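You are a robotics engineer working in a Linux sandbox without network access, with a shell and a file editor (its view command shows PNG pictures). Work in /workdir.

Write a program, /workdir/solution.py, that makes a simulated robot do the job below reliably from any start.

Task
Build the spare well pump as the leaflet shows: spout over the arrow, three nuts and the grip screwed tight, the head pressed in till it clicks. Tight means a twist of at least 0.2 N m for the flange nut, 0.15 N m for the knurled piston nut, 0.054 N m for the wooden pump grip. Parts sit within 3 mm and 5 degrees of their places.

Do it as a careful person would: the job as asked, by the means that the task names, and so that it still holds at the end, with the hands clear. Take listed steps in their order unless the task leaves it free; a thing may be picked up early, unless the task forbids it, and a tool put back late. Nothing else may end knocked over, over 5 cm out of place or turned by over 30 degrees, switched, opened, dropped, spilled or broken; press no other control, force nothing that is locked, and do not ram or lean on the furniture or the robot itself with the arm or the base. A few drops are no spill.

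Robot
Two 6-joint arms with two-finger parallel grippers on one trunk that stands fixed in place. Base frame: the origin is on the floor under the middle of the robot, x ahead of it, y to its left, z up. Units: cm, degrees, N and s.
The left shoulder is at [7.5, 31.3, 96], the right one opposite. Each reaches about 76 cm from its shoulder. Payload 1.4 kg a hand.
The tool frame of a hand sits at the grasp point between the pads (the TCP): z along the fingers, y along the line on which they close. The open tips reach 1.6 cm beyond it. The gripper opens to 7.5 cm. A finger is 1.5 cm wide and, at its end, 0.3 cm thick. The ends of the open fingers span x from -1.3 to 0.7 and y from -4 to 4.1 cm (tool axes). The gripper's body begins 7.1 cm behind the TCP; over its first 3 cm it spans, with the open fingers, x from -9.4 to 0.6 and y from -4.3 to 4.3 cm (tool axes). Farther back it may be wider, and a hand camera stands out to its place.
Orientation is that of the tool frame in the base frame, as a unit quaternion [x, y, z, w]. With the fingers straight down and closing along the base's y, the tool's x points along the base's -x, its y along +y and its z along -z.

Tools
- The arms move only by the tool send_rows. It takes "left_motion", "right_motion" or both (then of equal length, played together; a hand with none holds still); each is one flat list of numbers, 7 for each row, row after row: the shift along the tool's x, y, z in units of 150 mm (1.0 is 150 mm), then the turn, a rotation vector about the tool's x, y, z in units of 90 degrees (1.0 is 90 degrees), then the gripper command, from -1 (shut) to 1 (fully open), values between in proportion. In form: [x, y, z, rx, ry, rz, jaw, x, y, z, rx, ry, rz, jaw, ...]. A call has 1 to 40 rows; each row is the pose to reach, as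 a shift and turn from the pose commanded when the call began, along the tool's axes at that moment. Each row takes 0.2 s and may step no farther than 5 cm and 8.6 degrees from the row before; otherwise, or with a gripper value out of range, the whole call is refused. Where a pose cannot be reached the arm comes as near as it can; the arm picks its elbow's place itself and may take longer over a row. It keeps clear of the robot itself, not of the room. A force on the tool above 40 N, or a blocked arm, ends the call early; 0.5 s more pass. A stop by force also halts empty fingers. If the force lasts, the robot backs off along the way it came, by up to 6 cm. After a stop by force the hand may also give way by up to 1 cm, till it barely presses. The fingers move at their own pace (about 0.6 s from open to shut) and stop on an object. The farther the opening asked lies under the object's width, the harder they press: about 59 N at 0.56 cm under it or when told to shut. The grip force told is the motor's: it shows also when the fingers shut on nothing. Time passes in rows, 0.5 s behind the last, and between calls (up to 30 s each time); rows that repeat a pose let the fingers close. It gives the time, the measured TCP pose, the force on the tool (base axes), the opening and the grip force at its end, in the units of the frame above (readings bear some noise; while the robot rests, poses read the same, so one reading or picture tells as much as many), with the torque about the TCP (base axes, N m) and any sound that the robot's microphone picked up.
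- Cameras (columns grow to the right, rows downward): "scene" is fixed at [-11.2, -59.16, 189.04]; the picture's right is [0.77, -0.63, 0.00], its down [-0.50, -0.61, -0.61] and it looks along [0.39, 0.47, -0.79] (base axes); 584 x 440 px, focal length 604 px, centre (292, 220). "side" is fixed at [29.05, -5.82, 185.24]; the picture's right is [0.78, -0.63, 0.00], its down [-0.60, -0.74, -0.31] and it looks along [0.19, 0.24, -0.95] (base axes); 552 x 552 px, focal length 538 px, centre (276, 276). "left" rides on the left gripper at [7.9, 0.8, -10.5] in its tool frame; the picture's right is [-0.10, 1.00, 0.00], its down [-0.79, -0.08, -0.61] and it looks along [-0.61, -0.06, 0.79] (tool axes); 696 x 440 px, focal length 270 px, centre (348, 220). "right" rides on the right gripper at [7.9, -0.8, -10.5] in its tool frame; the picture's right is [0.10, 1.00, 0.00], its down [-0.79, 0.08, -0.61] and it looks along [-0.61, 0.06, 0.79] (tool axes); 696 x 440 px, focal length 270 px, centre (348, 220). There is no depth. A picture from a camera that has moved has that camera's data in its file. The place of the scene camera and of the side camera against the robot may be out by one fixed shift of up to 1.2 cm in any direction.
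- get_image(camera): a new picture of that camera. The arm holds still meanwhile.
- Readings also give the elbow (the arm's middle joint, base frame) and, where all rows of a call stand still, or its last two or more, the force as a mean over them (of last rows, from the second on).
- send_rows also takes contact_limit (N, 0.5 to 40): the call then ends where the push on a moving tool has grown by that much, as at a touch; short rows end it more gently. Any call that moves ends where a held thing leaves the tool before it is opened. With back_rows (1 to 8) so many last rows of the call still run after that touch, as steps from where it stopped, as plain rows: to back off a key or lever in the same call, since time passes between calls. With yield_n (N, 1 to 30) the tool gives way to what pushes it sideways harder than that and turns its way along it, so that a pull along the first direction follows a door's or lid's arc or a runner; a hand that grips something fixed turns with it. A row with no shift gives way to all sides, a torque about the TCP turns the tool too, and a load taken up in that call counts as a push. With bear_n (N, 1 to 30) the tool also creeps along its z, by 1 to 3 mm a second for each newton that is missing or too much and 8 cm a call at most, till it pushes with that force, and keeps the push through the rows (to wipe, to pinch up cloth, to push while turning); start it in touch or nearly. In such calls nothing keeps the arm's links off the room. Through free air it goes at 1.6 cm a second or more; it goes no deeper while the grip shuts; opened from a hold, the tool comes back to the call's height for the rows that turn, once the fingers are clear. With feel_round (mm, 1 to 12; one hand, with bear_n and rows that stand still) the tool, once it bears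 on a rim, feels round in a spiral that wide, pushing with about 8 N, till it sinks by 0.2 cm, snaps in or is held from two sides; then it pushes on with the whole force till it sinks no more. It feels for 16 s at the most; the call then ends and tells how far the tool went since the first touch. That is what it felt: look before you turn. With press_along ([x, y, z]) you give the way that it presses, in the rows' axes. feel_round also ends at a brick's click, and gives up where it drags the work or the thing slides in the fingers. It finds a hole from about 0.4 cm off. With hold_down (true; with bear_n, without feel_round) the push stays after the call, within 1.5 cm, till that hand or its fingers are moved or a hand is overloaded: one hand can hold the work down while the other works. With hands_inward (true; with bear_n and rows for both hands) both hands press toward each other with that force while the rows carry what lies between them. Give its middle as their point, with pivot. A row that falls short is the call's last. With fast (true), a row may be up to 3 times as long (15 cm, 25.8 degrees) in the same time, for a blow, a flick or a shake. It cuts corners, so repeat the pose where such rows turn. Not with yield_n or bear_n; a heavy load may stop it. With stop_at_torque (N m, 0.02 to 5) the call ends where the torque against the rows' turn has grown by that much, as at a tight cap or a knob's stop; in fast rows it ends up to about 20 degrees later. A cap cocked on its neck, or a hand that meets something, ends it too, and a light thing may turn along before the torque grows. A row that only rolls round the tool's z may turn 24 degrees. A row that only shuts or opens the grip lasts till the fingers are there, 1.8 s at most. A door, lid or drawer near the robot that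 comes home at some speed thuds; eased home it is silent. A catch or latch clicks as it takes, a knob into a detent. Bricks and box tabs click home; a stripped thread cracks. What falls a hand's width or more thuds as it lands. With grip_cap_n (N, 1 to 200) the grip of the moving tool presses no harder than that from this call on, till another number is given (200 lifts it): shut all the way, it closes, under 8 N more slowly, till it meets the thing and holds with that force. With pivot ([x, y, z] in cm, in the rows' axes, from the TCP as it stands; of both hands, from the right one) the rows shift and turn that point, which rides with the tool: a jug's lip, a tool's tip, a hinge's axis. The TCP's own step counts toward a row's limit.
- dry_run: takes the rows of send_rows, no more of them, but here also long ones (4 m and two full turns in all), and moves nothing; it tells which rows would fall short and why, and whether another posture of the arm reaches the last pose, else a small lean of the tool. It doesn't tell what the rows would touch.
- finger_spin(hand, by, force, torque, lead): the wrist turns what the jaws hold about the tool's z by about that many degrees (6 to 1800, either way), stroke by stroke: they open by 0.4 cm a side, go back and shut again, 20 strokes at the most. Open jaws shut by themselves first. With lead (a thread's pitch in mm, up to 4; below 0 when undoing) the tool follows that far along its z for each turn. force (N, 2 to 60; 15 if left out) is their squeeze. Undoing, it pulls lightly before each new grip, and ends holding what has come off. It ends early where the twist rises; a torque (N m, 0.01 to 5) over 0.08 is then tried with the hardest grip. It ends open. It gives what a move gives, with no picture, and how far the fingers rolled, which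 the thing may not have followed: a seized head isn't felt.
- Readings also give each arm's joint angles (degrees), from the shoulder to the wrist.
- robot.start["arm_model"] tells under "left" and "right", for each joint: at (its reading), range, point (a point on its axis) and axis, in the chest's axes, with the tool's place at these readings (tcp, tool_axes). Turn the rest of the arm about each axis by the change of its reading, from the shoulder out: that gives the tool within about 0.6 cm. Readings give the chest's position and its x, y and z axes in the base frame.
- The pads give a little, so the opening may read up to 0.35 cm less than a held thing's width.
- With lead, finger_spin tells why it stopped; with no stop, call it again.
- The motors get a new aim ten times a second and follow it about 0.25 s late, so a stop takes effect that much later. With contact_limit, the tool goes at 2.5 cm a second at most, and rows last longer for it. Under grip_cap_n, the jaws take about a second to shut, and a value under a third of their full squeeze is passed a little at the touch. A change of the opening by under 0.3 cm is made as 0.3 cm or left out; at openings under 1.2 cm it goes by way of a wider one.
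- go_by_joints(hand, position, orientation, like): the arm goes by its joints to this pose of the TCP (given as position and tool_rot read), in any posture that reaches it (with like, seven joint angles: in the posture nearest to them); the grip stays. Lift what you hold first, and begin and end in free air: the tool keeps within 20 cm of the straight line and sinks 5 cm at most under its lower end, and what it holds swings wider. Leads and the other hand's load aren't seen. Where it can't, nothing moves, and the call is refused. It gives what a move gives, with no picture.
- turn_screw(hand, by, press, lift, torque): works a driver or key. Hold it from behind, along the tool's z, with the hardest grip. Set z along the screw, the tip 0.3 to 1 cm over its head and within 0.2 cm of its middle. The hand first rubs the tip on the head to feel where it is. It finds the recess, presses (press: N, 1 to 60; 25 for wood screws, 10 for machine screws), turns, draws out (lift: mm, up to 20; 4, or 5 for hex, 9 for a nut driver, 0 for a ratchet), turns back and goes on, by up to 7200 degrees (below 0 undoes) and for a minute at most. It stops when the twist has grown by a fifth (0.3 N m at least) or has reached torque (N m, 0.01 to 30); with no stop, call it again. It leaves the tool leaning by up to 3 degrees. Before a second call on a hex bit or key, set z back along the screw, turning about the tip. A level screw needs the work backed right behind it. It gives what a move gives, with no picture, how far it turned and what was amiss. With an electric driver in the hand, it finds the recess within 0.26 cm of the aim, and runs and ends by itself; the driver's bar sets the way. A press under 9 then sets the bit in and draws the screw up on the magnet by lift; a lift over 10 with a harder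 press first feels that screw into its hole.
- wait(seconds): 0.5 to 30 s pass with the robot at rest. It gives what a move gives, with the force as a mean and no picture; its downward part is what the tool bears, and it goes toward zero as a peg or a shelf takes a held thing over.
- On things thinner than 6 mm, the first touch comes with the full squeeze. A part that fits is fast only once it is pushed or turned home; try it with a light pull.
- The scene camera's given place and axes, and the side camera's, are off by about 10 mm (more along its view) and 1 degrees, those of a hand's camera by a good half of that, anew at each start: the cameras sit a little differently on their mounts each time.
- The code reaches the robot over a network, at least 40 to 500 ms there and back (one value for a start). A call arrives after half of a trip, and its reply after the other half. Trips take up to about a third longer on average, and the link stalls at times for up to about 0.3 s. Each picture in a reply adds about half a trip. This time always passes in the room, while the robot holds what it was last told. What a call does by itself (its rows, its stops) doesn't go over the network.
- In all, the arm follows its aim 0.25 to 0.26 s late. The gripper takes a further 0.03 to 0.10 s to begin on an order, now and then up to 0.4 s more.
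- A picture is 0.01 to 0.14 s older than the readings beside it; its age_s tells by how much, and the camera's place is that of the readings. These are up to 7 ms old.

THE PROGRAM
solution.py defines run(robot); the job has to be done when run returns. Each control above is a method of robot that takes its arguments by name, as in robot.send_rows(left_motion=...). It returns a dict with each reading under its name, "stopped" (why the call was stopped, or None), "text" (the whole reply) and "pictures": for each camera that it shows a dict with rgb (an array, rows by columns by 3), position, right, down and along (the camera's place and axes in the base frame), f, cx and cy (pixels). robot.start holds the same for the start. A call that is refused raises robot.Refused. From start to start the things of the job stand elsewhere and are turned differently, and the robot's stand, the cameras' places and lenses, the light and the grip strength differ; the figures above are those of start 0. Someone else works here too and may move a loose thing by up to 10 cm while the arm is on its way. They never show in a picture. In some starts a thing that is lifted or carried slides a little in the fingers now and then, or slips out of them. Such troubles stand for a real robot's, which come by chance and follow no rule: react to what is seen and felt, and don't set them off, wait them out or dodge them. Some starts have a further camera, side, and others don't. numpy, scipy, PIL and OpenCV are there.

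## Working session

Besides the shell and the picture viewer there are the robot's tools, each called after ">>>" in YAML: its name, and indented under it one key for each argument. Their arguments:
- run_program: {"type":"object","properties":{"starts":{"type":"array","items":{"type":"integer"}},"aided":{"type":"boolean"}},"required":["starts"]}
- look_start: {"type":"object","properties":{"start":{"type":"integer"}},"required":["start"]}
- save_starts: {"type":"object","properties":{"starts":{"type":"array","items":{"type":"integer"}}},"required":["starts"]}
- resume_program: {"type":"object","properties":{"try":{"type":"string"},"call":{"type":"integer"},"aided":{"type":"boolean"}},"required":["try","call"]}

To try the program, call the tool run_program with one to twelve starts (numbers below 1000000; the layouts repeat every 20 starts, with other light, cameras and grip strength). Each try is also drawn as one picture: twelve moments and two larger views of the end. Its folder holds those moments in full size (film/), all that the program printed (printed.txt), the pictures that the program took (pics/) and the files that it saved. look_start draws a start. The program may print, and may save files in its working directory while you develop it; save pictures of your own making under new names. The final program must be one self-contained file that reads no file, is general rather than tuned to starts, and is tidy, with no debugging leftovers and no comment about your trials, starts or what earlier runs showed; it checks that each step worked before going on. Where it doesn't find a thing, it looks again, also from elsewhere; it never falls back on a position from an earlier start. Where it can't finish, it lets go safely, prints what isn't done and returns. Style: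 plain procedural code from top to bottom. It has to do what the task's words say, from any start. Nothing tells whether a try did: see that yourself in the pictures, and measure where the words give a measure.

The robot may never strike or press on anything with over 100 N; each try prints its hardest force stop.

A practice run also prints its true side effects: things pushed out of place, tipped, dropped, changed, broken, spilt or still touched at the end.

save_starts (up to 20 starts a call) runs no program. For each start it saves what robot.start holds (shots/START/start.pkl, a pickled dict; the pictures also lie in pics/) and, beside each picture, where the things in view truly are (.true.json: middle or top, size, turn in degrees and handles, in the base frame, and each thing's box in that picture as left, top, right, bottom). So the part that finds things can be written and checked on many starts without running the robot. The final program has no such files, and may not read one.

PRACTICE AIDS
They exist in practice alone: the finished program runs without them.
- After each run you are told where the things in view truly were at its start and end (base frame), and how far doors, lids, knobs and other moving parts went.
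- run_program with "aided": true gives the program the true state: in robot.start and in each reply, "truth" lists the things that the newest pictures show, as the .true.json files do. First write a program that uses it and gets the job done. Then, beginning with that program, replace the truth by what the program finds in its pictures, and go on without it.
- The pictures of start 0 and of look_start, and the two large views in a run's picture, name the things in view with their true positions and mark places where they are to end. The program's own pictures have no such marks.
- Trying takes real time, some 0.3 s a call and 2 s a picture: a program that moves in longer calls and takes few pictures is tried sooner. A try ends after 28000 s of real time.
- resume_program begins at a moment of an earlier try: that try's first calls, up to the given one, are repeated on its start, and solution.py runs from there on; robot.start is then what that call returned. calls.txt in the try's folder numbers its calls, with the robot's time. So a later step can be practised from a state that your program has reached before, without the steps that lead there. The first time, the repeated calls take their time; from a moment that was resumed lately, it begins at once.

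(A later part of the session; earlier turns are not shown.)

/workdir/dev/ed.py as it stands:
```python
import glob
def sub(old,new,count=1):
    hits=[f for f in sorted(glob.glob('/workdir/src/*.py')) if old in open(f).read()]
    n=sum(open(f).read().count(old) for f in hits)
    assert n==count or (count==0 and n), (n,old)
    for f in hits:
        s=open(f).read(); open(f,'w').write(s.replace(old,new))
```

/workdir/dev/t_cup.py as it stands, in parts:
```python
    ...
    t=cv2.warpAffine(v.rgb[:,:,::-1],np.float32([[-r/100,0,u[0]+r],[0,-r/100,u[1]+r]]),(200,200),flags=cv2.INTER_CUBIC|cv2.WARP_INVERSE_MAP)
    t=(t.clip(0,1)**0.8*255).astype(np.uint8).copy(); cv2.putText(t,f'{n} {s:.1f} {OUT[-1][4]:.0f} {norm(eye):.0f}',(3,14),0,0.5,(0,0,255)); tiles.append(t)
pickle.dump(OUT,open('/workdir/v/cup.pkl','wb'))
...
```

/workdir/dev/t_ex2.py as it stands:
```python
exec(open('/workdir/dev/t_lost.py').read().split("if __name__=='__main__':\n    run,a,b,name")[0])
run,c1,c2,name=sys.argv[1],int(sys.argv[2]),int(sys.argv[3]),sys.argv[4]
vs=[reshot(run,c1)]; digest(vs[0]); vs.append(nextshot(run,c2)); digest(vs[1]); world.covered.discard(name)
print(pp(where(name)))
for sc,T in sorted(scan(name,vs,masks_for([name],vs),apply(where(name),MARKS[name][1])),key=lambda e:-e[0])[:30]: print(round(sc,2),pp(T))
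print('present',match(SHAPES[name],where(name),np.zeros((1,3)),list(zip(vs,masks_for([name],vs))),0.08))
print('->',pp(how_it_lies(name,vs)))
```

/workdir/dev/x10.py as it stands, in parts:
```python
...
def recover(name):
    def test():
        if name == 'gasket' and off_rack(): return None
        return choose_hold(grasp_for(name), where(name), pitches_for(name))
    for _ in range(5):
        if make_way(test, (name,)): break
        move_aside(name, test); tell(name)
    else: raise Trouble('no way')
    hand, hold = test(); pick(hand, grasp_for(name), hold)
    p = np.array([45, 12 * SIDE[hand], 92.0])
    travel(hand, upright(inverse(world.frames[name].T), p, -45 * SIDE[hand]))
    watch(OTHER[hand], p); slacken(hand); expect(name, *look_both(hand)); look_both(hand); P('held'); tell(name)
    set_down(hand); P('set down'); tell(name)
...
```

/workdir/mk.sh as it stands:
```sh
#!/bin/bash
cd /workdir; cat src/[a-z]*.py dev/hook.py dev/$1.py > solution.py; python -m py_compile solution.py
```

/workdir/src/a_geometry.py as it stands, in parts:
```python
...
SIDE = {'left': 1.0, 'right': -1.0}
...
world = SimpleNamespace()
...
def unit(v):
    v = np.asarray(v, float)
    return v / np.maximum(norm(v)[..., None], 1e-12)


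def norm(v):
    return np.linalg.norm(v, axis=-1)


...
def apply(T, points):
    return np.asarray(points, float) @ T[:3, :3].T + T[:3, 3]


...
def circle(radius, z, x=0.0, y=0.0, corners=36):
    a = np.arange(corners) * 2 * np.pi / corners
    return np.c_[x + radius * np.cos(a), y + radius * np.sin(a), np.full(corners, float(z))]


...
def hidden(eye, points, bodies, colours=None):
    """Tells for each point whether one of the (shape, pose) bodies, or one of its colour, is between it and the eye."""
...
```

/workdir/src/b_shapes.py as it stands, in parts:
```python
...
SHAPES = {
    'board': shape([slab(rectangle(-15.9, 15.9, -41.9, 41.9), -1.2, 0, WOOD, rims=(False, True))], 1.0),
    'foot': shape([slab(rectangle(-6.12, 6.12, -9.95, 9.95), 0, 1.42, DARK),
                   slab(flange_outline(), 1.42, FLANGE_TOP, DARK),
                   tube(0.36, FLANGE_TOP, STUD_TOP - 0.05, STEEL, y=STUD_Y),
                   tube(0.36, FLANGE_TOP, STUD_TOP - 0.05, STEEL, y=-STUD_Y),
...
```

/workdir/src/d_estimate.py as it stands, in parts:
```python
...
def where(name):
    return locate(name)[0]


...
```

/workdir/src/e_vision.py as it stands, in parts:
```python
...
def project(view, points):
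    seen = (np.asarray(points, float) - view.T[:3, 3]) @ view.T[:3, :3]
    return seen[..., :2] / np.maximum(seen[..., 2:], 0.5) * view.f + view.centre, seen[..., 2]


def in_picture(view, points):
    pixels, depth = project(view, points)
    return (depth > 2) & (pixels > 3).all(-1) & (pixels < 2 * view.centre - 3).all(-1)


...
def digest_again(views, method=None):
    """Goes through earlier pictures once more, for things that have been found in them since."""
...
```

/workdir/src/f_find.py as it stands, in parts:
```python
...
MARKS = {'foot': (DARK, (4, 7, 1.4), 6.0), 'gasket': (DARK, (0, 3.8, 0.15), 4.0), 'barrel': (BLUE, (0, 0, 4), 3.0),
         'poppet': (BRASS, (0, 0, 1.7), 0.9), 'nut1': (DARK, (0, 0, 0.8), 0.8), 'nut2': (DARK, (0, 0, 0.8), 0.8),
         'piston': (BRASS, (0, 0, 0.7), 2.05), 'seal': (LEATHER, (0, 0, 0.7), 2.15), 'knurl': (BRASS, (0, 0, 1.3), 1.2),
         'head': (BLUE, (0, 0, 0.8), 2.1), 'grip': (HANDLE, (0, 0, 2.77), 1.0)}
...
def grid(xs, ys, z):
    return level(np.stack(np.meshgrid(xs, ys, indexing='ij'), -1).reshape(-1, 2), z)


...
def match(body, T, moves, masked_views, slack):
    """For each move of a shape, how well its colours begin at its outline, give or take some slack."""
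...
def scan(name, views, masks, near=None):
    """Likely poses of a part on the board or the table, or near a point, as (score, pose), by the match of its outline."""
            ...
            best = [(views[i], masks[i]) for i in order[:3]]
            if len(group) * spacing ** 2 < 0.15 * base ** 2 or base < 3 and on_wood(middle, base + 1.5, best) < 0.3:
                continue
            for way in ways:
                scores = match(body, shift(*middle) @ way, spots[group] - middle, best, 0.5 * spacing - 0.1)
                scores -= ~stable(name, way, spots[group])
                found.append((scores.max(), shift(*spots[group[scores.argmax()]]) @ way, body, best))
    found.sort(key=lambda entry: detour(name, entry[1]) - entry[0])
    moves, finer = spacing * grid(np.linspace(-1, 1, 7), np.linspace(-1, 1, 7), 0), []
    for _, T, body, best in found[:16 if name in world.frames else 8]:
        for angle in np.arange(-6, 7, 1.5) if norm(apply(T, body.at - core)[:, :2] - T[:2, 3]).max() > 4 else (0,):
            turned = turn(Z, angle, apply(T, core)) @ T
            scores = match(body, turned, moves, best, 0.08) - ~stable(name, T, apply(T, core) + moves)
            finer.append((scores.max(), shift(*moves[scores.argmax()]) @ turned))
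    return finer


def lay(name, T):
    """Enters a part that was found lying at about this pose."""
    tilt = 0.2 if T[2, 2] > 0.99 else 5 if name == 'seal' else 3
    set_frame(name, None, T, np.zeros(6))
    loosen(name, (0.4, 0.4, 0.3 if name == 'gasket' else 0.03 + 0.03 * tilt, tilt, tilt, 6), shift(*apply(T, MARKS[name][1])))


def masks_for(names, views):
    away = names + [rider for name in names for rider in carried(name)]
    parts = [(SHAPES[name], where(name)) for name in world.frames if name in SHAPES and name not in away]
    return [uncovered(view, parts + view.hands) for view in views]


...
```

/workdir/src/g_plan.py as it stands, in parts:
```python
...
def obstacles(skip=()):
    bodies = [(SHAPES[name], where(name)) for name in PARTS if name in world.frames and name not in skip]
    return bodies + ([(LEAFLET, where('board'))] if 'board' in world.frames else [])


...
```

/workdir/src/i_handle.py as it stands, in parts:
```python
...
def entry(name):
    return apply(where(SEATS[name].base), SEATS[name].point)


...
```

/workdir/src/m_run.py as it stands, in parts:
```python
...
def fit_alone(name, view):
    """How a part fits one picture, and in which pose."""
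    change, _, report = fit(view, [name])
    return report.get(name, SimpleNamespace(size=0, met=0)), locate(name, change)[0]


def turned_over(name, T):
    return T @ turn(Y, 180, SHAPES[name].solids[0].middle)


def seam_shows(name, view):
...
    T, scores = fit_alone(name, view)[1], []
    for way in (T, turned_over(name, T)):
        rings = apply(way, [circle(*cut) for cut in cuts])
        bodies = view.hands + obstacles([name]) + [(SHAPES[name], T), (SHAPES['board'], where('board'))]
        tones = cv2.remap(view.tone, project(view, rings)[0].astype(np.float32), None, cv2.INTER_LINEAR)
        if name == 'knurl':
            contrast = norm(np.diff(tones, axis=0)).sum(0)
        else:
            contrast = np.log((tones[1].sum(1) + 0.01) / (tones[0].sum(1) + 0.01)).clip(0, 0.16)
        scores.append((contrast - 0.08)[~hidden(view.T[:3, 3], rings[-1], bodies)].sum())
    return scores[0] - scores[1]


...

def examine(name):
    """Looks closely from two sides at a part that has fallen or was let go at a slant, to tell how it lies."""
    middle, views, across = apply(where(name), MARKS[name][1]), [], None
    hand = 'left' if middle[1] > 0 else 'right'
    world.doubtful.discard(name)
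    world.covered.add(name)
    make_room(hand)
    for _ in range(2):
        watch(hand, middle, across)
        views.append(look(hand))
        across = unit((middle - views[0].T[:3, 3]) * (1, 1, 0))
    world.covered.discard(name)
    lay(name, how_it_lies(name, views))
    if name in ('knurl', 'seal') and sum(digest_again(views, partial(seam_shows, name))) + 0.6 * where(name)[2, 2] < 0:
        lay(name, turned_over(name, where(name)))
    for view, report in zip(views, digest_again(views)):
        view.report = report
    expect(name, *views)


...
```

View /workdir/v/a.png

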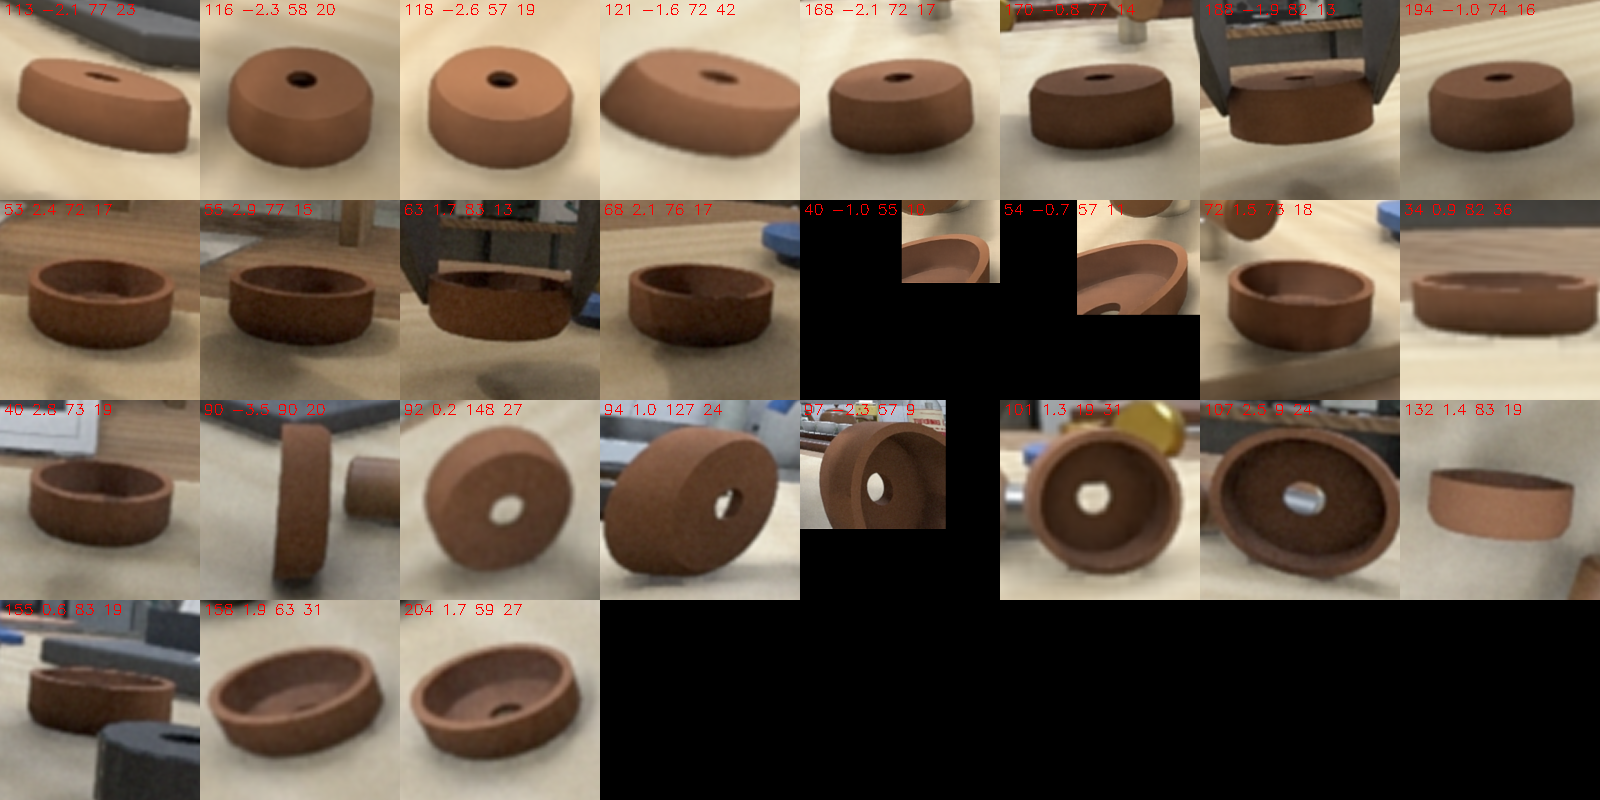

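```bash
cd /workdir/dev; PYTHONPATH=.:$PYTHONPATH python - <<'E'
from ed import sub
s=open('../src/m_run.py').read()
a=s.index('def seam_shows'); b=s.index('def examine')
s=s[:a]+'''def top_shows(name, view):
    """How much better a picture shows the knurled nut's seam or the seal's light rim in its place than turned over."""
    cuts = np.linspace((1.22, 1.04), (1.22, 1.29), 6) if name == 'knurl' else ((1.5, 1.37), (1.87, 1.37))
    T, eye, scores = fit_alone(name, view)[1], view.T[:3, 3], []
    for way in (T, turned_over(name, T)):
        rings = apply(way, [circle(*cut) for cut in cuts])
        bodies = view.hands + obstacles([name]) + [(SHAPES[name], T), (SHAPES['board'], where('board'))]
        tones = cv2.remap(view.tone, project(view, rings)[0].astype(np.float32), None, cv2.INTER_LINEAR) + 0.005
        if name == 'knurl':
            votes = norm(np.diff(tones, axis=0)).sum(0) - 0.08
        else:
            votes = (np.log(tones[1] / tones[0]).mean(1).clip(0, 0.16) - 0.08) * 2 * (unit(eye - rings[1]) @ way[:3, 2])
        scores.append(votes[in_picture(view, rings[-1]) & ~hidden(eye, rings[-1], bodies)].sum())
    return scores[0] - scores[1]


def how_it_lies(name, views):
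    """The pose, near the present one, in which a part's outline and edges fit the views best."""
    masks, tried, best = masks_for([name], views), [], (0, where(name))
    found = scan(name, views, masks, apply(where(name), MARKS[name][1]))
    found.append((match(SHAPES[name], where(name), np.zeros((1, 3)), zip(views, masks), 0.08)[0], where(name)))
    for score, T in sorted(found, key=lambda entry: -entry[0]):
        alike = [other for other in tried if abs(other[2, 2] - T[2, 2]) < 0.05]
        if score > 0.25 and len(alike) < 5 and all(np.abs(T - other)[:3, 2:].max() > 0.25 for other in alike):
            tried.append(T)
            lay(name, T)
            fits = digest_again(views, partial(fit_alone, name))
            score = 0.5 * score + sum(v.met * v.size for v, _ in fits) / (50 + sum(v.size for v, _ in fits))
            if score > best[0]:
                best = score, max(fits, key=lambda entry: entry[0].met * entry[0].size)[1]
    return best[1]


'''+s[b:]
s=s.replace('partial(seam_shows, name)','partial(top_shows, name)')
open('../src/m_run.py','w').write(s)
sub("""    moves, finer = spacing * grid(np.linspace(-1, 1, 7), np.linspace(-1, 1, 7), 0), []
    for _, T, body, best in found[:16 if name in world.frames else 8]:
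""","""    moves, finer, tilts = spacing * grid(np.linspace(-1, 1, 7), np.linspace(-1, 1, 7), 0), [], Counter()
    for _, T, body, best in found:
        tilts[round(T[2, 2], 1)] += 1
        if tilts[round(T[2, 2], 1)] > (10 if name in world.frames else 8):
            continue
""",1)
E
sed -i 's/seam_shows/top_shows/g' t_cup.py t_exa.py t_seam.py; python t_ex2.py 060_start9 113 114 knurl | tail -8; sed -i "s/tiles.append(t)$/tiles.append(t); print(n,round(s,1),end='; ')/" t_cup.py; python t_cup.py; echo; export OMP_NUM_THREADS=1; (python t_exa.py 6 12 > /tmp/e0.txt 2>&1 & python t_exa.py 11 18 > /tmp/e1.txt 2>&1; wait); cat /tmp/e0.txt /tmp/e1.txt | cut -c1-170
```

```text
0.61 (28.57 -16.31 73.20 tilt90.0@96 yaw96.0)
0.52 (27.24 -12.57 73.20 tilt90.0@0 yaw0.0)
0.52 (29.70 -12.18 73.20 tilt90.0@-168 yaw-168.0)
0.51 (28.03 -12.61 73.20 tilt90.0@-72 yaw-72.0)
0.5 (29.81 -12.84 73.20 tilt90.0@168 yaw168.0)
0.49 (28.39 -16.37 73.20 tilt90.0@72 yaw72.0)
present [0.75]
-> (28.50 -15.52 74.72 tilt178.3@115 yaw-175.6)
113 -0.9; 116 -2.4; 118 -2.7; 121 -1.0; 168 -1.3; 170 -0.4; 188 -0.5; 194 -0.6; 53 1.5; 55 1.2; 63 0.4; 68 1.0; 40 0.9; 54 0.7; 72 0.8; 34 0.7; 40 1.6; 90 0.1; 92 0.1; 94 1.0; 97 -0.6; 101 2.3; 107 5.0; 132 0.2; 155 0.3; 158 1.6; 204 1.6; 
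6 poppet ok (44.46 24.73 74.02 tilt67.4@-130 yaw-126.6) truth tilt 68 ['poppet:317/0.95/0.99', 'poppet:309/0.98/0.95'] 2s
6 nut1 ok (43.86 8.66 73.73 tilt44.4@-41 yaw-48.2) truth tilt 45 ['nut1:203/0.98/0.46', 'nut1:227/1.00/0.97'] 2s
6 nut2 ok (40.15 5.11 73.24 tilt0.1@-4 yaw0.5) truth tilt 0 ['nut2:227/1.00/0.94', 'nut2:212/1.00/0.91'] 2s
6 head ok (50.38 -29.28 76.02 tilt147.1@77 yaw-103.2) truth tilt 148 ['head:419/0.97/0.85', 'head:554/0.95/0.79'] 2s
6 grip ok (57.10 -3.43 74.08 tilt86.1@-138 yaw-147.4) truth tilt 86 ['grip:405/0.97/0.56', 'grip:293/0.95/0.40'] 2s
12 poppet ok (38.00 -1.21 74.18 tilt69.6@-42 yaw-44.2) truth tilt 68 ['poppet:281/0.89/0.79', 'poppet:231/0.83/0.90'] 2s
12 nut1 ok (37.83 3.90 73.23 tilt0.1@38 yaw0.8) truth tilt 0 ['nut1:216/1.00/0.95', 'nut1:221/0.98/0.73'] 2s
12 nut1 ok (43.20 14.93 74.50 tilt90.5@169 yaw35.0) truth tilt 90 ['nut1:212/0.99/0.94', 'nut1:218/0.95/0.85'] 2s
       seam knurl (40.05 -20.10 74.34 tilt88.7@94 yaw91.2) 0.22
       seam knurl (40.05 -20.10 74.34 tilt88.7@94 yaw91.2) 0.20
12 knurl ok (40.15 -20.17 74.31 tilt87.3@95 yaw106.1) truth tilt 90 ['knurl:215/0.96/0.97', 'knurl:253/0.95/0.98'] 1s
12 grip ok (44.61 18.07 74.08 tilt84.9@-24 yaw-27.9) truth tilt 86 ['grip:399/0.79/0.42', 'grip:380/0.94/0.59'] 2s
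11 poppet ok (47.93 32.41 74.06 tilt68.1@-117 yaw-121.7) truth tilt 68 ['poppet:289/0.93/0.88', 'poppet:223/1.00/0.99'] 2s
       seam seal (46.51 -6.32 73.21 tilt0.1@147 yaw-0.6) 1.73
       seam seal (46.51 -6.32 73.21 tilt0.1@147 yaw-0.6) 0.95
11 seal ok (46.76 -6.45 73.24 tilt0.1@133 yaw-6.4) truth tilt 0 ['seal:195/0.97/0.72', 'seal:247/0.85/0.62'] 2s
11 nut2 ok (43.53 2.55 73.22 tilt0.0@31 yaw1.8) truth tilt 0 ['nut2:184/0.98/0.74', 'nut2:225/0.99/0.87'] 2s
11 nut1 ok (41.07 21.70 73.18 tilt0.0@71 yaw-0.2) truth tilt 0 ['nut1:220/0.96/0.90', 'nut1:227/1.00/0.92'] 2s
11 grip ok (64.14 -14.57 74.08 tilt86.5@149 yaw159.2) truth tilt 86 ['grip:324/0.95/0.76', 'grip:347/0.97/0.55'] 2s
18 nut1 ok (43.02 -11.71 74.81 tilt179.1@171 yaw178.0) truth tilt 180 ['nut1:214/1.00/0.93', 'nut1:215/0.99/0.88'] 2s
18 nut2 ok (41.59 5.88 73.20 tilt0.2@41 yaw1.6) truth tilt 0 ['nut2:219/1.00/0.97', 'nut2:235/1.00/0.95'] 2s
       seam knurl (47.89 -31.28 74.30 tilt90.2@-29 yaw-137.9) 2.26
       seam knurl (47.89 -31.28 74.30 tilt90.2@-29 yaw-137.9) 1.01
18 knurl ok (47.75 -31.28 74.40 tilt90.1@-30 yaw-150.5) truth tilt 90 ['knurl:231/1.00/0.99', 'knurl:173/1.00/0.99'] 1s
18 head ok (59.14 -35.67 76.07 tilt90.0@-131 yaw138.7) truth tilt 90 ['head:581/0.96/0.88', 'head:311/0.93/0.81'] 2s
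18 grip ok (50.35 12.74 73.54 tilt27.1@10 yaw81.9) truth tilt 28 ['grip:189/0.92/0.67', 'grip:410/0.85/0.58'] 2s
```

```bash
cd /workdir; python - <<'E'
s=open('dev/x10.py').read()
s=s[:s.index('KS = {')]+'''KS = {58.2: (('head', 130), ('poppet', 130), ('seal', 130), ('grip', 60)),
      32.17: (('nut1', 120), ('head', 90), ('knurl', 130), ('grip', 30)),
      32.41: (('seal', 130), ('nut1', 120), ('head', 115)),
      69.1: (('grip', 70), ('knurl', 130), ('seal', 130), ('head', 110))}
'''
s=s.replace("np.array([45, 12 * SIDE[hand], 92.0])","np.array([51, 2 * SIDE[hand], 95.0])")
open('dev/x10.py','w').write(s)
E
./mk.sh x10
```

```text
(no output)
```

>>> run_program:
  starts: [6,9,12,18]
  aided: true

```text
start 6: the program ran to its end; ended at 599 s after 332 calls; force stops 5, the hardest at 40 N; side effects: none; picture: runs/061_start6/film.png
truly, at the start (base frame, cm): pump foot middle [56.4, 14.6, 76.4], turned 83.0 degrees; rubber gasket middle [41.6, 37.0, 74.1], turned -91.0 degrees; brass poppet middle [43.6, 24.2, 74.8], turned 75.0 degrees; pump barrel middle [55.0, 36.7, 79.4], turned -91.0 degrees; pump piston middle [45.6, -10.3, 81.4], turned 76.0 degrees; leather seal middle [63.1, -24.5, 73.9], turned 138.0 degrees; flange nut middle [41.1, 15.6, 74.0], turned 17.0 degrees; flange nut middle [44.1, 3.5, 74.0], turned 138.0 degrees; knurled piston nut middle [38.2, -12.3, 74.5], turned -142.0 degrees; pump head middle [54.3, -26.3, 74.6], turned -91.0 degrees; wooden pump grip middle [41.3, -24.0, 75.1], turned -91.0 degrees; pump board middle [51.0, 7.8, 73.2], turned -91.0 degrees
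truly, at the end (base frame, cm): pump foot middle [56.4, 14.6, 76.4], turned 83.0 degrees; rubber gasket middle [41.6, 37.0, 74.1], turned -91.0 degrees; brass poppet middle [38.4, -2.4, 74.8], turned -57.0 degrees; pump barrel middle [55.0, 36.7, 79.4], turned -91.0 degrees; pump piston middle [46.1, -21.1, 74.5], turned -9.0 degrees; leather seal middle [60.2, -30.5, 73.9], turned 105.0 degrees; flange nut middle [41.2, 15.6, 74.0], turned 17.0 degrees; flange nut middle [44.1, 3.5, 74.0], turned 138.0 degrees; knurled piston nut middle [38.2, -12.3, 74.5], turned -142.0 degrees; pump head middle [50.7, -22.7, 74.6], turned 113.0 degrees; wooden pump grip middle [55.2, -10.9, 74.2], turned 2.0 degrees
k (('head', 130), ('poppet', 130), ('seal', 130), ('grip', 60))
dropped head 130 13 [ 49.4 -25.3  73.2] 31
no drop poppet
dropped seal 130 13 [49.7 -2.8 73.2] 65
dropped grip 60 3.5 [ 54.5 -12.9  73.2] 80
   #111 grip est (51.50 -9.42 74.05 tilt84.3@170 yaw177.5) mid [49.6  -9.09 74.25] truth {'centre': [50.6, -9.0, 74.2], 'yaw': 80.0, 'tilt': 86}
   #115 head est (48.02 -29.98 76.11 tilt147.0@77 yaw-102.8) mid [ 48.19 -29.25  74.95] truth {'centre': [49.1, -29.2, 74.9], 'yaw': -173.0, 'tilt': 148}
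   #119 seal est (48.06 -2.10 74.52 tilt178.7@-173 yaw177.0) mid [48.04 -2.1  73.82] truth {'centre': [49.0, -2.1, 73.9], 'yaw': -126.0, 'tilt': 180}
recover head 119
trouble head the head is not where it should be 140 ['run', 'recover', 'move_aside', 'set_down', 'expect']
   #165 head est (35.99 4.67 73.32 tilt0.3@39 yaw0.9) mid [36.    4.67 74.7 ] truth {'centre': [36.9, 4.8, 74.6], 'yaw': 123.0, 'tilt': 0}
recover head 165
held
   #182 head est (51.30 -1.86 95.42 tilt0.2@-121 yaw-25.0) mid [51.29 -1.86 96.8 ] truth {'centre': [52.0, -1.7, 96.8], 'yaw': 99.0, 'tilt': 1}
set down
   #192 head est (49.90 -22.72 73.20 tilt0.1@17 yaw-10.9) mid [ 49.9  -22.72  74.58] truth {'centre': [50.7, -22.7, 74.6], 'yaw': 113.0, 'tilt': 0}
RECOVERED head 192
recover seal 192
trouble seal the seal is not where it should be 211 ['run', 'recover', 'move_aside', 'set_down', 'expect']
   #236 seal est (45.04 -32.50 73.28 tilt0.2@12 yaw8.4) mid [ 45.05 -32.5   73.98] truth {'centre': [45.9, -32.3, 73.9], 'yaw': 155.0, 'tilt': 0}
recover seal 236
held
   #252 seal est (51.16 -1.83 95.21 tilt1.0@-152 yaw6.0) mid [51.15 -1.83 95.91] truth {'centre': [51.9, -1.6, 95.9], 'yaw': 150.0, 'tilt': 2}
set down
   #260 seal est (59.17 -30.66 73.12 tilt0.1@-6 yaw-34.4) mid [ 59.18 -30.66  73.82] truth {'centre': [60.2, -30.5, 73.9], 'yaw': 105.0, 'tilt': 0}
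RECOVERED seal 260
recover grip 260
trouble grip the right hand finds no free way 275 ['run', 'recover', 'travel']
recover grip 306
trouble grip the right hand finds no free way 319 ['run', 'recover', 'travel']
real 889.4023089408875

start 9: the program ran to its end; ended at 310 s after 205 calls; force stops 0; side effects: none; picture: runs/061_start9/film.png
truly, at the start (base frame, cm): pump foot middle [52.2, 2.3, 76.4], turned -91.0 degrees; rubber gasket middle [35.9, 31.4, 74.1], turned -91.0 degrees; brass poppet middle [33.1, 13.6, 74.8], turned 76.0 degrees; pump barrel middle [49.3, 31.3, 79.4], turned -91.0 degrees; pump piston middle [47.1, -51.4, 73.2], turned -166.0 degrees; leather seal middle [36.2, -37.5, 73.9], turned 178.0 degrees; flange nut middle [37.4, 7.9, 74.0], turned 10.0 degrees; flange nut middle [39.8, -7.1, 74.0], turned -121.0 degrees; knurled piston nut middle [27.6, -15.8, 73.3], turned 134.0 degrees; pump head middle [49.2, -31.7, 74.6], turned -91.0 degrees; wooden pump grip middle [36.3, -29.6, 75.1], turned -91.0 degrees; pump board middle [45.6, 2.3, 73.2], turned -91.0 degrees
truly, at the end (base frame, cm): pump foot middle [52.2, 2.3, 76.4], turned -91.0 degrees; rubber gasket middle [35.9, 31.4, 74.1], turned -91.0 degrees; brass poppet middle [33.1, 13.6, 74.8], turned 76.0 degrees; pump barrel middle [49.3, 31.3, 79.4], turned -91.0 degrees; pump piston middle [47.1, -51.4, 73.2], turned -166.0 degrees; leather seal middle [45.4, -18.2, 73.9], turned 16.0 degrees; flange nut middle [37.4, 7.9, 74.0], turned 10.0 degrees; flange nut middle [35.9, -3.1, 74.0], turned -74.0 degrees; knurled piston nut middle [27.6, -15.8, 73.3], turned 134.0 degrees; pump head middle [47.7, -28.1, 74.6], turned 138.0 degrees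; wooden pump grip middle [36.3, -29.6, 75.1], turned -91.0 degrees
k (('seal', 130), ('nut1', 120), ('head', 115))
dropped seal 130 13 [ 46.1 -20.2  73.2] 31
dropped nut1 120 10 [38.6 -2.7 73.2] 47
dropped head 115 10 [ 53.5 -30.2  73.2] 60
   #85 head est (52.05 -34.29 76.03 tilt147.1@75 yaw-104.1) mid [ 52.24 -33.57  74.87] truth {'centre': [51.3, -34.1, 74.9], 'yaw': -175.0, 'tilt': 148}
   #89 nut1 est (41.82 -5.70 73.23 tilt0.1@-59 yaw-2.9) mid [41.82 -5.7  74.03] truth {'centre': [37.4, 7.9, 74.0], 'yaw': 10.0, 'tilt': 0}
   #89 nut1 est (41.82 -5.70 73.23 tilt0.1@-59 yaw-2.9) mid [41.82 -5.7  74.03] truth {'centre': [41.1, -6.0, 74.0], 'yaw': -47.0, 'tilt': 0}
   #93 seal est (45.77 -21.76 74.50 tilt178.5@179 yaw-177.7) mid [ 45.75 -21.76  73.8 ] truth {'centre': [44.9, -22.2, 73.9], 'yaw': -43.0, 'tilt': 180}
recover seal 93
   #109 seal est (45.05 -24.47 75.30 tilt81.7@83 yaw175.9) mid [ 45.13 -23.78  75.4 ] truth {'centre': [44.1, -24.7, 75.4], 'yaw': -17.0, 'tilt': 90}
held
   #125 seal est (50.88 -2.58 94.73 tilt7.0@51 yaw163.2) mid [50.93 -2.51 95.43] truth {'centre': [50.2, -3.0, 95.4], 'yaw': -15.0, 'tilt': 7}
set down
   #137 seal est (46.30 -17.79 73.29 tilt0.3@-19 yaw2.9) mid [ 46.31 -17.79  73.99] truth {'centre': [45.4, -18.2, 73.9], 'yaw': 16.0, 'tilt': 0}
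RECOVERED seal 137
recover nut1 137
held
   #153 nut1 est (50.74 2.25 95.15 tilt1.7@-28 yaw-45.1) mid [50.76  2.24 95.95] truth {'centre': [37.4, 7.9, 74.0], 'yaw': 10.0, 'tilt': 0}
   #153 nut1 est (50.74 2.25 95.15 tilt1.7@-28 yaw-45.1) mid [50.76  2.24 95.95] truth {'centre': [50.0, 1.8, 96.0], 'yaw': -89.0, 'tilt': 0}
set down
   #161 nut1 est (36.61 -3.05 73.22 tilt0.0@89 yaw-25.2) mid [36.61 -3.05 74.02] truth {'centre': [37.4, 7.9, 74.0], 'yaw': 10.0, 'tilt': 0}
   #161 nut1 est (36.61 -3.05 73.22 tilt0.0@89 yaw-25.2) mid [36.61 -3.05 74.02] truth {'centre': [35.9, -3.1, 74.0], 'yaw': -74.0, 'tilt': 0}
RECOVERED nut1 161
recover head 161
   #181 head est (36.18 -12.85 76.10 tilt90.6@-45 yaw49.1) mid [ 37.16 -13.81  76.08] truth {'centre': [36.1, -14.0, 76.1], 'yaw': 45.0, 'tilt': 90}
held
   #196 head est (50.73 -1.91 94.86 tilt0.6@-113 yaw55.7) mid [50.73 -1.92 96.24] truth {'centre': [49.8, -2.3, 96.3], 'yaw': 124.0, 'tilt': 2}
set down
   #204 head est (48.99 -27.68 73.24 tilt0.0@43 yaw69.9) mid [ 48.99 -27.68  74.62] truth {'centre': [47.7, -28.1, 74.6], 'yaw': 138.0, 'tilt': 0}
RECOVERED head 204
real 512.9798941612244

start 12: the program ran to its end; ended at 496 s after 327 calls; force stops 0; side effects: none; picture: runs/061_start12/film.png
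truly, at the start (base frame, cm): pump foot middle [55.3, -6.1, 76.4], turned -91.0 degrees; rubber gasket middle [37.0, 31.0, 74.1], turned -90.0 degrees; brass poppet middle [37.7, -9.1, 74.8], turned -106.0 degrees; pump barrel middle [50.4, 31.0, 79.4], turned -90.0 degrees; pump piston middle [58.1, -34.4, 81.4], turned -78.0 degrees; leather seal middle [30.5, -13.3, 73.7], turned -149.0 degrees; flange nut middle [42.6, 4.0, 74.0], turned 20.0 degrees; flange nut middle [43.3, 10.7, 74.0], turned 120.0 degrees; knurled piston nut middle [33.2, -29.7, 74.5], turned 74.0 degrees; pump head middle [51.0, -32.0, 74.6], turned -90.0 degrees; wooden pump grip middle [38.0, -30.0, 75.1], turned -90.0 degrees; pump board middle [47.0, 2.0, 73.2], turned -90.0 degrees
truly, at the end (base frame, cm): pump foot middle [55.3, -6.1, 76.4], turned -91.0 degrees; rubber gasket middle [37.0, 31.0, 74.1], turned -90.0 degrees; brass poppet middle [37.7, -9.1, 74.8], turned -106.0 degrees; pump barrel middle [50.4, 31.0, 79.4], turned -90.0 degrees; pump piston middle [58.1, -34.4, 81.4], turned -78.0 degrees; leather seal middle [16.5, -6.8, 5.3], turned -50.0 degrees; flange nut middle [42.6, 4.0, 74.0], turned 20.0 degrees; flange nut middle [43.3, 10.7, 74.0], turned 120.0 degrees; knurled piston nut middle [53.7, 12.7, 74.4], turned -31.0 degrees; pump head middle [34.4, 17.2, 74.6], turned -79.0 degrees; wooden pump grip middle [49.2, -24.1, 74.2], turned -165.0 degrees
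k (('grip', 70), ('knurl', 130), ('seal', 130), ('head', 110))
dropped grip 70 5 [ 46.8 -23.8  73.2] 31
dropped knurl 130 13 [41.8 -3.7 73.2] 43
no drop seal
dropped head 110 10 [44.4 18.7 73.2] 79
   #103 grip est (53.69 -18.23 74.15 tilt87.2@-109 yaw-120.9) mid [ 53.06 -20.06  74.24] truth {'centre': [53.3, -19.8, 74.2], 'yaw': -19.0, 'tilt': 86}
   #108 head est (40.57 19.68 76.17 tilt152.7@-26 yaw150.9) mid [41.14 19.4  74.95] truth {'centre': [41.3, 19.9, 74.9], 'yaw': 129.0, 'tilt': 148}
   #114 knurl est (45.28 -3.58 74.38 tilt90.4@173 yaw57.9) mid [43.98 -3.43 74.37] truth {'centre': [44.3, -3.1, 74.4], 'yaw': -98.0, 'tilt': 90}
recover grip 114
trouble grip the right hand finds no free way 125 ['run', 'recover', 'travel']
recover grip 156
trouble grip the right hand finds no free way 169 ['run', 'recover', 'travel']
recover knurl 201
trouble knurl the right hand finds no free way 217 ['run', 'recover', 'travel']
recover knurl 246
held
   #263 knurl est (50.73 2.05 94.98 tilt0.7@-165 yaw-47.0) mid [50.72  2.04 96.28] truth {'centre': [51.0, 2.5, 96.2], 'yaw': 21.0, 'tilt': 2}
set down
   #273 knurl est (53.88 13.60 74.31 tilt91.2@-120 yaw103.0) mid [53.24 12.46 74.28] truth {'centre': [53.7, 12.7, 74.4], 'yaw': -31.0, 'tilt': 90}
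RECOVERED knurl 273
recover head 273
trouble head the head is not where it should be 292 ['run', 'recover', 'move_aside', 'set_down', 'expect']
   #316 head est (33.95 16.63 73.27 tilt0.2@53 yaw0.7) mid [33.95 16.64 74.65] truth {'centre': [34.4, 17.2, 74.6], 'yaw': -79.0, 'tilt': 0}
trouble head the seal is not where it should be 325 ['run', 'resurvey', 'examine', 'expect']
real 802.0487389564514

start 18: the program ran to its end; ended at 407 s after 280 calls; force stops 0; side effects: none; picture: runs/061_start18/film.png
truly, at the start (base frame, cm): pump foot middle [58.6, -3.0, 76.4], turned -90.0 degrees; rubber gasket middle [42.0, 26.0, 74.1], turned -90.0 degrees; brass poppet middle [34.3, 16.6, 73.6], turned -66.0 degrees; pump barrel middle [55.4, 26.0, 79.4], turned -90.0 degrees; pump piston middle [54.6, -23.0, 81.4], turned -162.0 degrees; leather seal middle [42.0, -22.9, 73.9], turned 35.0 degrees; flange nut middle [47.2, -8.5, 74.0], turned 70.0 degrees; flange nut middle [45.8, 5.7, 74.0], turned 82.0 degrees; knurled piston nut middle [62.7, -32.6, 74.5], turned 20.0 degrees; pump head middle [56.0, -37.0, 74.6], turned -90.0 degrees; wooden pump grip middle [43.0, -35.0, 75.1], turned -90.0 degrees; pump board middle [52.0, -3.0, 73.2], turned -90.0 degrees
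truly, at the end (base frame, cm): pump foot middle [58.6, -3.0, 76.4], turned -90.0 degrees; rubber gasket middle [42.0, 26.0, 74.1], turned -90.0 degrees; brass poppet middle [34.3, 16.6, 73.6], turned -66.0 degrees; pump barrel middle [55.4, 26.0, 79.4], turned -90.0 degrees; pump piston middle [54.6, -23.0, 81.4], turned -162.0 degrees; leather seal middle [42.0, -22.9, 73.9], turned 35.0 degrees; flange nut middle [42.2, -6.1, 74.0], turned 13.0 degrees; flange nut middle [45.8, 5.7, 74.0], turned 82.0 degrees; knurled piston nut middle [64.6, -36.1, 74.5], turned -16.0 degrees; pump head middle [52.0, -33.2, 74.6], turned -73.0 degrees; wooden pump grip middle [49.6, 14.0, 75.1], turned 30.0 degrees
   #119 nut1 est (42.54 -9.44 74.84 tilt179.0@164 yaw-179.6) mid [42.52 -9.43 74.04] truth {'centre': [45.8, 5.7, 74.0], 'yaw': 82.0, 'tilt': 0}
recover nut1 119
   #138 nut1 est (38.60 -4.15 74.48 tilt88.5@-90 yaw175.7) mid [38.6  -4.95 74.5 ] truth {'centre': [39.7, -4.1, 74.4], 'yaw': 1.0, 'tilt': 90}
   #138 nut1 est (38.60 -4.15 74.48 tilt88.5@-90 yaw175.7) mid [38.6  -4.95 74.5 ] truth {'centre': [45.8, 5.7, 74.0], 'yaw': 82.0, 'tilt': 0}
held
   #159 nut1 est (50.69 -2.19 94.79 tilt0.5@-21 yaw-115.6) mid [50.69 -2.19 95.59] truth {'centre': [51.9, -1.4, 95.6], 'yaw': 113.0, 'tilt': 0}
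   #159 nut1 est (50.69 -2.19 94.79 tilt0.5@-21 yaw-115.6) mid [50.69 -2.19 95.59] truth {'centre': [45.8, 5.7, 74.0], 'yaw': 82.0, 'tilt': 0}
trouble nut1 the nut1 has slipped out of the right hand 161 ['run', 'recover', 'set_down', 'travel', 'gets_to', '<genexpr>', 'go', 'play', '<genexpr>', 'send', 'send']
   #190 nut1 est (44.21 -5.71 73.19 tilt0.2@-3 yaw-0.6) mid [44.21 -5.71 73.99] truth {'centre': [45.0, -4.9, 74.0], 'yaw': 59.0, 'tilt': 0}
   #190 nut1 est (44.21 -5.71 73.19 tilt0.2@-3 yaw-0.6) mid [44.21 -5.71 73.99] truth {'centre': [45.8, 5.7, 74.0], 'yaw': 82.0, 'tilt': 0}
recover nut1 190
held
   #208 nut1 est (50.55 2.11 94.78 tilt2.6@-50 yaw-44.6) mid [50.57  2.08 95.58] truth {'centre': [51.2, 2.9, 95.6], 'yaw': 14.0, 'tilt': 1}
   #208 nut1 est (50.55 2.11 94.78 tilt2.6@-50 yaw-44.6) mid [50.57  2.08 95.58] truth {'centre': [45.8, 5.7, 74.0], 'yaw': 82.0, 'tilt': 0}
set down
   #219 nut1 est (41.53 -7.22 73.24 tilt0.0@48 yaw-40.2) mid [41.53 -7.22 74.04] truth {'centre': [42.2, -6.1, 74.0], 'yaw': 13.0, 'tilt': 0}
   #219 nut1 est (41.53 -7.22 73.24 tilt0.0@48 yaw-40.2) mid [41.53 -7.22 74.04] truth {'centre': [45.8, 5.7, 74.0], 'yaw': 82.0, 'tilt': 0}
RECOVERED nut1 219
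recover head 219
held
   #237 head est (51.26 -2.09 94.96 tilt0.8@66 yaw3.9) mid [51.27 -2.07 96.34] truth {'centre': [52.0, -1.2, 96.3], 'yaw': -88.0, 'tilt': 1}
set down
   #246 head est (51.15 -34.10 73.26 tilt0.1@56 yaw20.3) mid [ 51.15 -34.1   74.64] truth {'centre': [52.0, -33.2, 74.6], 'yaw': -73.0, 'tilt': 0}
RECOVERED head 246
recover grip 246
held
   #265 grip est (50.59 2.50 94.98 tilt0.8@-73 yaw45.5) mid [50.6   2.48 96.92] truth {'centre': [51.2, 3.3, 96.9], 'yaw': -44.0, 'tilt': 1}
set down
   #278 grip est (48.79 13.08 73.18 tilt0.2@22 yaw120.4) mid [48.79 13.08 75.12] truth {'centre': [49.6, 14.0, 75.1], 'yaw': 30.0, 'tilt': 0}
RECOVERED grip 278
real 673.0605397224426
```

```bash
cd /workdir; awk '/recover grip 260/,0' runs/061_start6/log.txt | grep -v "^    \|^>> watch\|>> lay" | sed 's/  */ /g' | awk '/^#/{n=substr($1,2)+0; if(n>283&&n<306) next} {print}' | sed 's/boar:.*|//' | cut -c1-330 | head -60
```

```text
recover grip 260
>> reach right socket (51.16 -9.46 75.26 h-9.5 p3.8 r0.0)
>> park left
#261 t474 r n6 (50.73 -9.61 81.55 h-7.0 p7.3 r1.0) lag[0.21 0.05 0.15] [ 0.2 -0.5 0.1] F[-3.1, -1.2, 0.0] T[-0.06, -0.01, 0.05] g3.55/0.0 
#262 t475 r n1 (51.13 -9.40 79.41 h-9.4 p4.4 r0.4) lag[0.25 0.03 0.18] [ 0.3 -0.7 0.2] F[-5.1, -1.8, 0.4] T[0.02, 0.0, 0.02] g3.55/0.0 
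#263 look r dT[ 0.1 -0.13 -0.02 0.21 0.24 -0.12] 
>> expect grip 384/0.94/0.72
#264 t477 r n2 (51.32 -9.42 77.02 h-9.3 p4.0 r0.1) lag[0.22 0.01 0.28] [ 0. -0.2 0.2] F[0.0, 0.5, 0.6] T[-0.01, 0.04, -0.01] g3.55/0.1 
#265 look r dT[ 0.07 -0.02 0.03 0.05 0.14 -0.02] 
#266 t479 r n1 (51.42 -9.47 75.45 h-9.4 p3.9 r0.1) lag[ 0.21 -0.02 0.19] [ 0. -0.1 0. ] F[-5.0, -1.9, 1.2] T[0.01, -0.03, -0.01] g3.55/0.2 
#267 t480 r n1 (51.39 -9.47 75.34 h-9.4 p3.9 r-0.1) lag[ 0.26 -0.02 0.17] [-0.1 -0.1 0. ] F[1.4, 0.2, 1.2] T[-0.02, 0.02, -0.03] g3.55/0.0 
#268 t481 r n1 (51.18 -9.53 75.16 h-9.5 p3.6 r-0.2) lag[ 0.11 -0.1 0.01] [-0.2 0.2 -0.1] F[4.2, 2.0, -0.2] T[0.0, 0.03, 0.01] g3.55/0.3 
#269 t482 r n1 (51.21 -9.52 75.21 h-9.4 p4.0 r0.1) lag[ 0.12 -0.13 0.03] [-0. -0.2 -0. ] F[4.3, 2.1, -0.3] T[-0.03, 0.0, -0.04] g3.55/0.1 
#270 t483 r n3 (51.36 -9.39 75.35 h-9.4 p4.3 r0.2) lag[0.27 0.01 0.18] [ 0. -0.5 -0. ] F[3.8, 2.3, 1.7] T[-0.06, 0.05, 0.02] g1.68/50.1 {'grip_cap_n': 200} 
#271 t485 r n2 (51.45 -9.44 78.77 h-9.4 p4.3 r0.2) lag[ 0.22 -0.1 -0.01] [-0.1 0.1 -0.1] F[5.8, 1.5, -1.3] T[0.02, -0.03, 0.01] g1.68/50.1 
#272 look r dT[ 0.05 -0.08 0.07 0.09 0.14 0.1 ]  grip d[ 0.01 -0.08 -0.17] off[ 6.9 0.9 -12.5] tilt84.3
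>> expect grip 424/0.99/0.78
#273 t487 r n13 (51.63 -9.04 79.73 h-7.8 p2.2 r-0.8) lag[ 2.01 -8.28 -15.9 ] [ 30.8 -80.8 -44.1] F[-1.5, 0.0, 1.0] T[-0.02, -0.03, -0.04] g1.68/50.5 ["right hand out of reach, approached as far as the arm can: row 1 (row 1: the arm can't take that pose from this posture; short by 0.7 cm and 3.0 degrees)"]
>> park left
#274 t488 r n12 (52.96 -8.39 79.52 h-7.5 p5.0 r1.0) lag[ 3.34 -7.6 -15.98] [ 33.6 -83.1 -44.3] F[-11.5, -6.4, 2.6] T[0.21, -0.31, -0.02] g1.68/50.0 ["right hand out of reach, approached as far as the arm can: row 1 (row 1: the arm can't take that pose from this posture; short by 1.5 cm and 8.0 degrees)"]
#275 t491 r n13 (50.08 -9.44 74.81 h-6.7 p3.3 r-1.5) lag[ 0.38 -8.75 -21.02] [ 29. -75.8 -43.7] F[-4.6, -2.0, -2.8] T[0.02, -0.05, -0.01] g1.6/49.7 stopped in row 2 (right hand): the force on the tool passed its limit at 40 N (the readings are from after the stop); the commanded pose is now the measured one ["right hand out of r
trouble grip the right hand finds no free way 275 ['run', 'recover', 'travel']
>> free_hands 
>> set_down right grip
>> park left
#276 t494 r n11 (55.09 -12.41 78.02 h-89.7 p5.7 r1.2) lag[0.43 0.16 0.54] [ 0.2 -1. -0.1] F[2.2, 1.3, -1.0] T[0.02, -0.03, 0.02] g1.6/49.9 
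#277 look r dT[-0.05 -0.24 0.1 0.5 -0.21 -0.07]  grip d[-0.32 -0.04 0.09] off[ 11.14 -1.63 -13.05] tilt60.3
#278 t498 r n4 (58.52 -10.38 77.96 h-89.3 p23.5 r10.6) lag[3.88 1.68 1.46] [ 10.5 -10.1 0.5] F[-3.5, -1.7, 3.7] T[0.53, -0.96, 0.05] g1.6/49.6 ['right hand out of reach, approached as far as the arm can: row 4 (row 4: joint 4 at its end (1 is at the shoulder); short by 0.3 cm and 6.0 degrees)']
#279 t500 r n16 (56.47 -11.62 74.76 h-88.3 p27.9 r6.4) lag[ 1.88 0.47 -1.25] [ 4.4 -6.1 0.5] F[-12.2, -2.3, 4.6] T[0.19, -0.16, 0.09] g1.62/49.8 stopped in row 6 (right hand): the force on the tool passed its limit at 40 N (the readings are from after the stop); the commanded pose is now the measured one 
#280 t502 r n2 (56.99 -11.39 75.34 h-88.4 p27.8 r7.7) lag[0.53 0.25 0.64] [ 0.5 -1.4 -0. ] F[0.1, 1.2, -0.9] T[-0.01, 0.01, 0.04] g3.53/0.1 {'grip_cap_n': 200} 
#281 t503 r n3 (57.02 -10.82 77.04 h-88.4 p27.6 r8.6) lag[ 0.63 -1.26 -1.84] [ 0.3 -0.9 0. ] F[-0.5, -0.6, 0.7] T[-0.03, 0.0, 0.0] g3.53/0.1 ['right hand out of reach, approached as far as the arm can: row 2 (row 2: joint 6 at its end (1 is at the shoulder); short by 1.6 cm and 0.0 degrees)']
>> examine grip
>> park left
#282 t508 r n20 (53.71 -12.71 82.02 h69.6 p35.3 r-0.2) lag[-0.01 0.09 -0.16] [ 0.2 -0.1 -0.4] F[-3.9, -0.7, 0.4] T[-0.02, -0.06, -0.07] g7.5/0.2 
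#283 look r dT[-0.02 0.01 -0.08 -0.03 0.04 -0.09] 
>> expect grip 392/0.94/0.49 420/0.91/0.69
>> park left
>> park right
>> park left
>> park right
#306 t550 r n7 (26.91 -38.04 101.10 h10.3 p20.3 r-0.3) lag[-0.08 -0.05 0.12] [-0.3 -0.3 0.3] F[1.3, -0.5, 1.7] T[-0.02, 0.04, 0.01] g7.5/0.1 
>> search []
>> search []
>> search ['piston']
>> search []
== survey5 call 306 t 550 real 814
recover grip 306
>> reach right socket (56.87 -11.73 75.22 h-89.4 p10.1 r9.2)
>> park left
#307 t558 r n13 (56.51 -12.21 79.43 h-89.5 p10.4 r9.6) lag[ 0.32 -0.19 0.31] [-0.2 -0.5 -0.3] F[-5.1, -1.3, -0.1] T[0.03, 0.03, 0.0] g3.51/0.0 
#308 t559 r n1 (56.26 -12.14 79.20 h-89.6 p9.8 r8.9) lag[ 0.04 -0.1 0.05] [-0.1 0.2 -0.3] F[-2.8, -0.9, 0.9] T[-0.01, -0.03, 0.01] g3.51/0.1 
#309 look r dT[-0.21 -0. -0.03 0.07 -0.26 -0.01] 
>> expect grip 434/0.92/0.85
#310 t561 r n2 (56.52 -11.76 76.74 h-89.6 p10.0 r9.1) lag[-0.01 -0.01 0.05] [-0.1 0.1 -0.1] F[3.6, 1.1, -1.4] T[-0.01, 0.01, 0.0] g3.51/0.0 
#311 look r dT[-0.02 -0.08 0.05 0.15 -0.02 -0. ] 
#312 t563 r n1 (56.69 -11.61 75.12 h-89.5 p9.6 r8.7) lag[-0.09 0.04 -0.11] [-0.2 0.5 0. ] F[-3.4, -1.8, 1.6] T[-0.04, 0.03, 0.04] g3.51/0.1 
#313 t564 r n1 (56.85 -11.62 75.29 h-89.6 p10.0 r9.0) lag[0.04 0.06 0.03] [-0.1 0.3 -0.1] F[-2.4, -0.6, 0.3] T[0.01, -0.03, 0.0] g3.51/0.1 
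#314 t565 r n3 (56.79 -11.63 75.12 h-89.8 p10.2 r9.1) lag[-0.03 0.04 -0.13] [ 0.2 0.2 -0.2] F[2.5, 1.0, 0.3] T[-0.02, 0.02, -0.01] g1.66/50.2 {'grip_cap_n': 200} 
#315 t567 r n2 (56.70 -11.68 78.36 h-89.8 p9.9 r8.8) lag[-0.1 -0.05 -0.32] [-0.1 0.5 0. ] F[-3.3, -0.9, -0.3] T[-0.03, -0.05, 0.0] g1.66/49.7 
#316 look r dT[ 0.05 0. 0.03 -0.06 0.08 -0.08]  grip d[-0.01 -0.03 -0.09] off[10.55 17.43 3.34] tilt85.4
```

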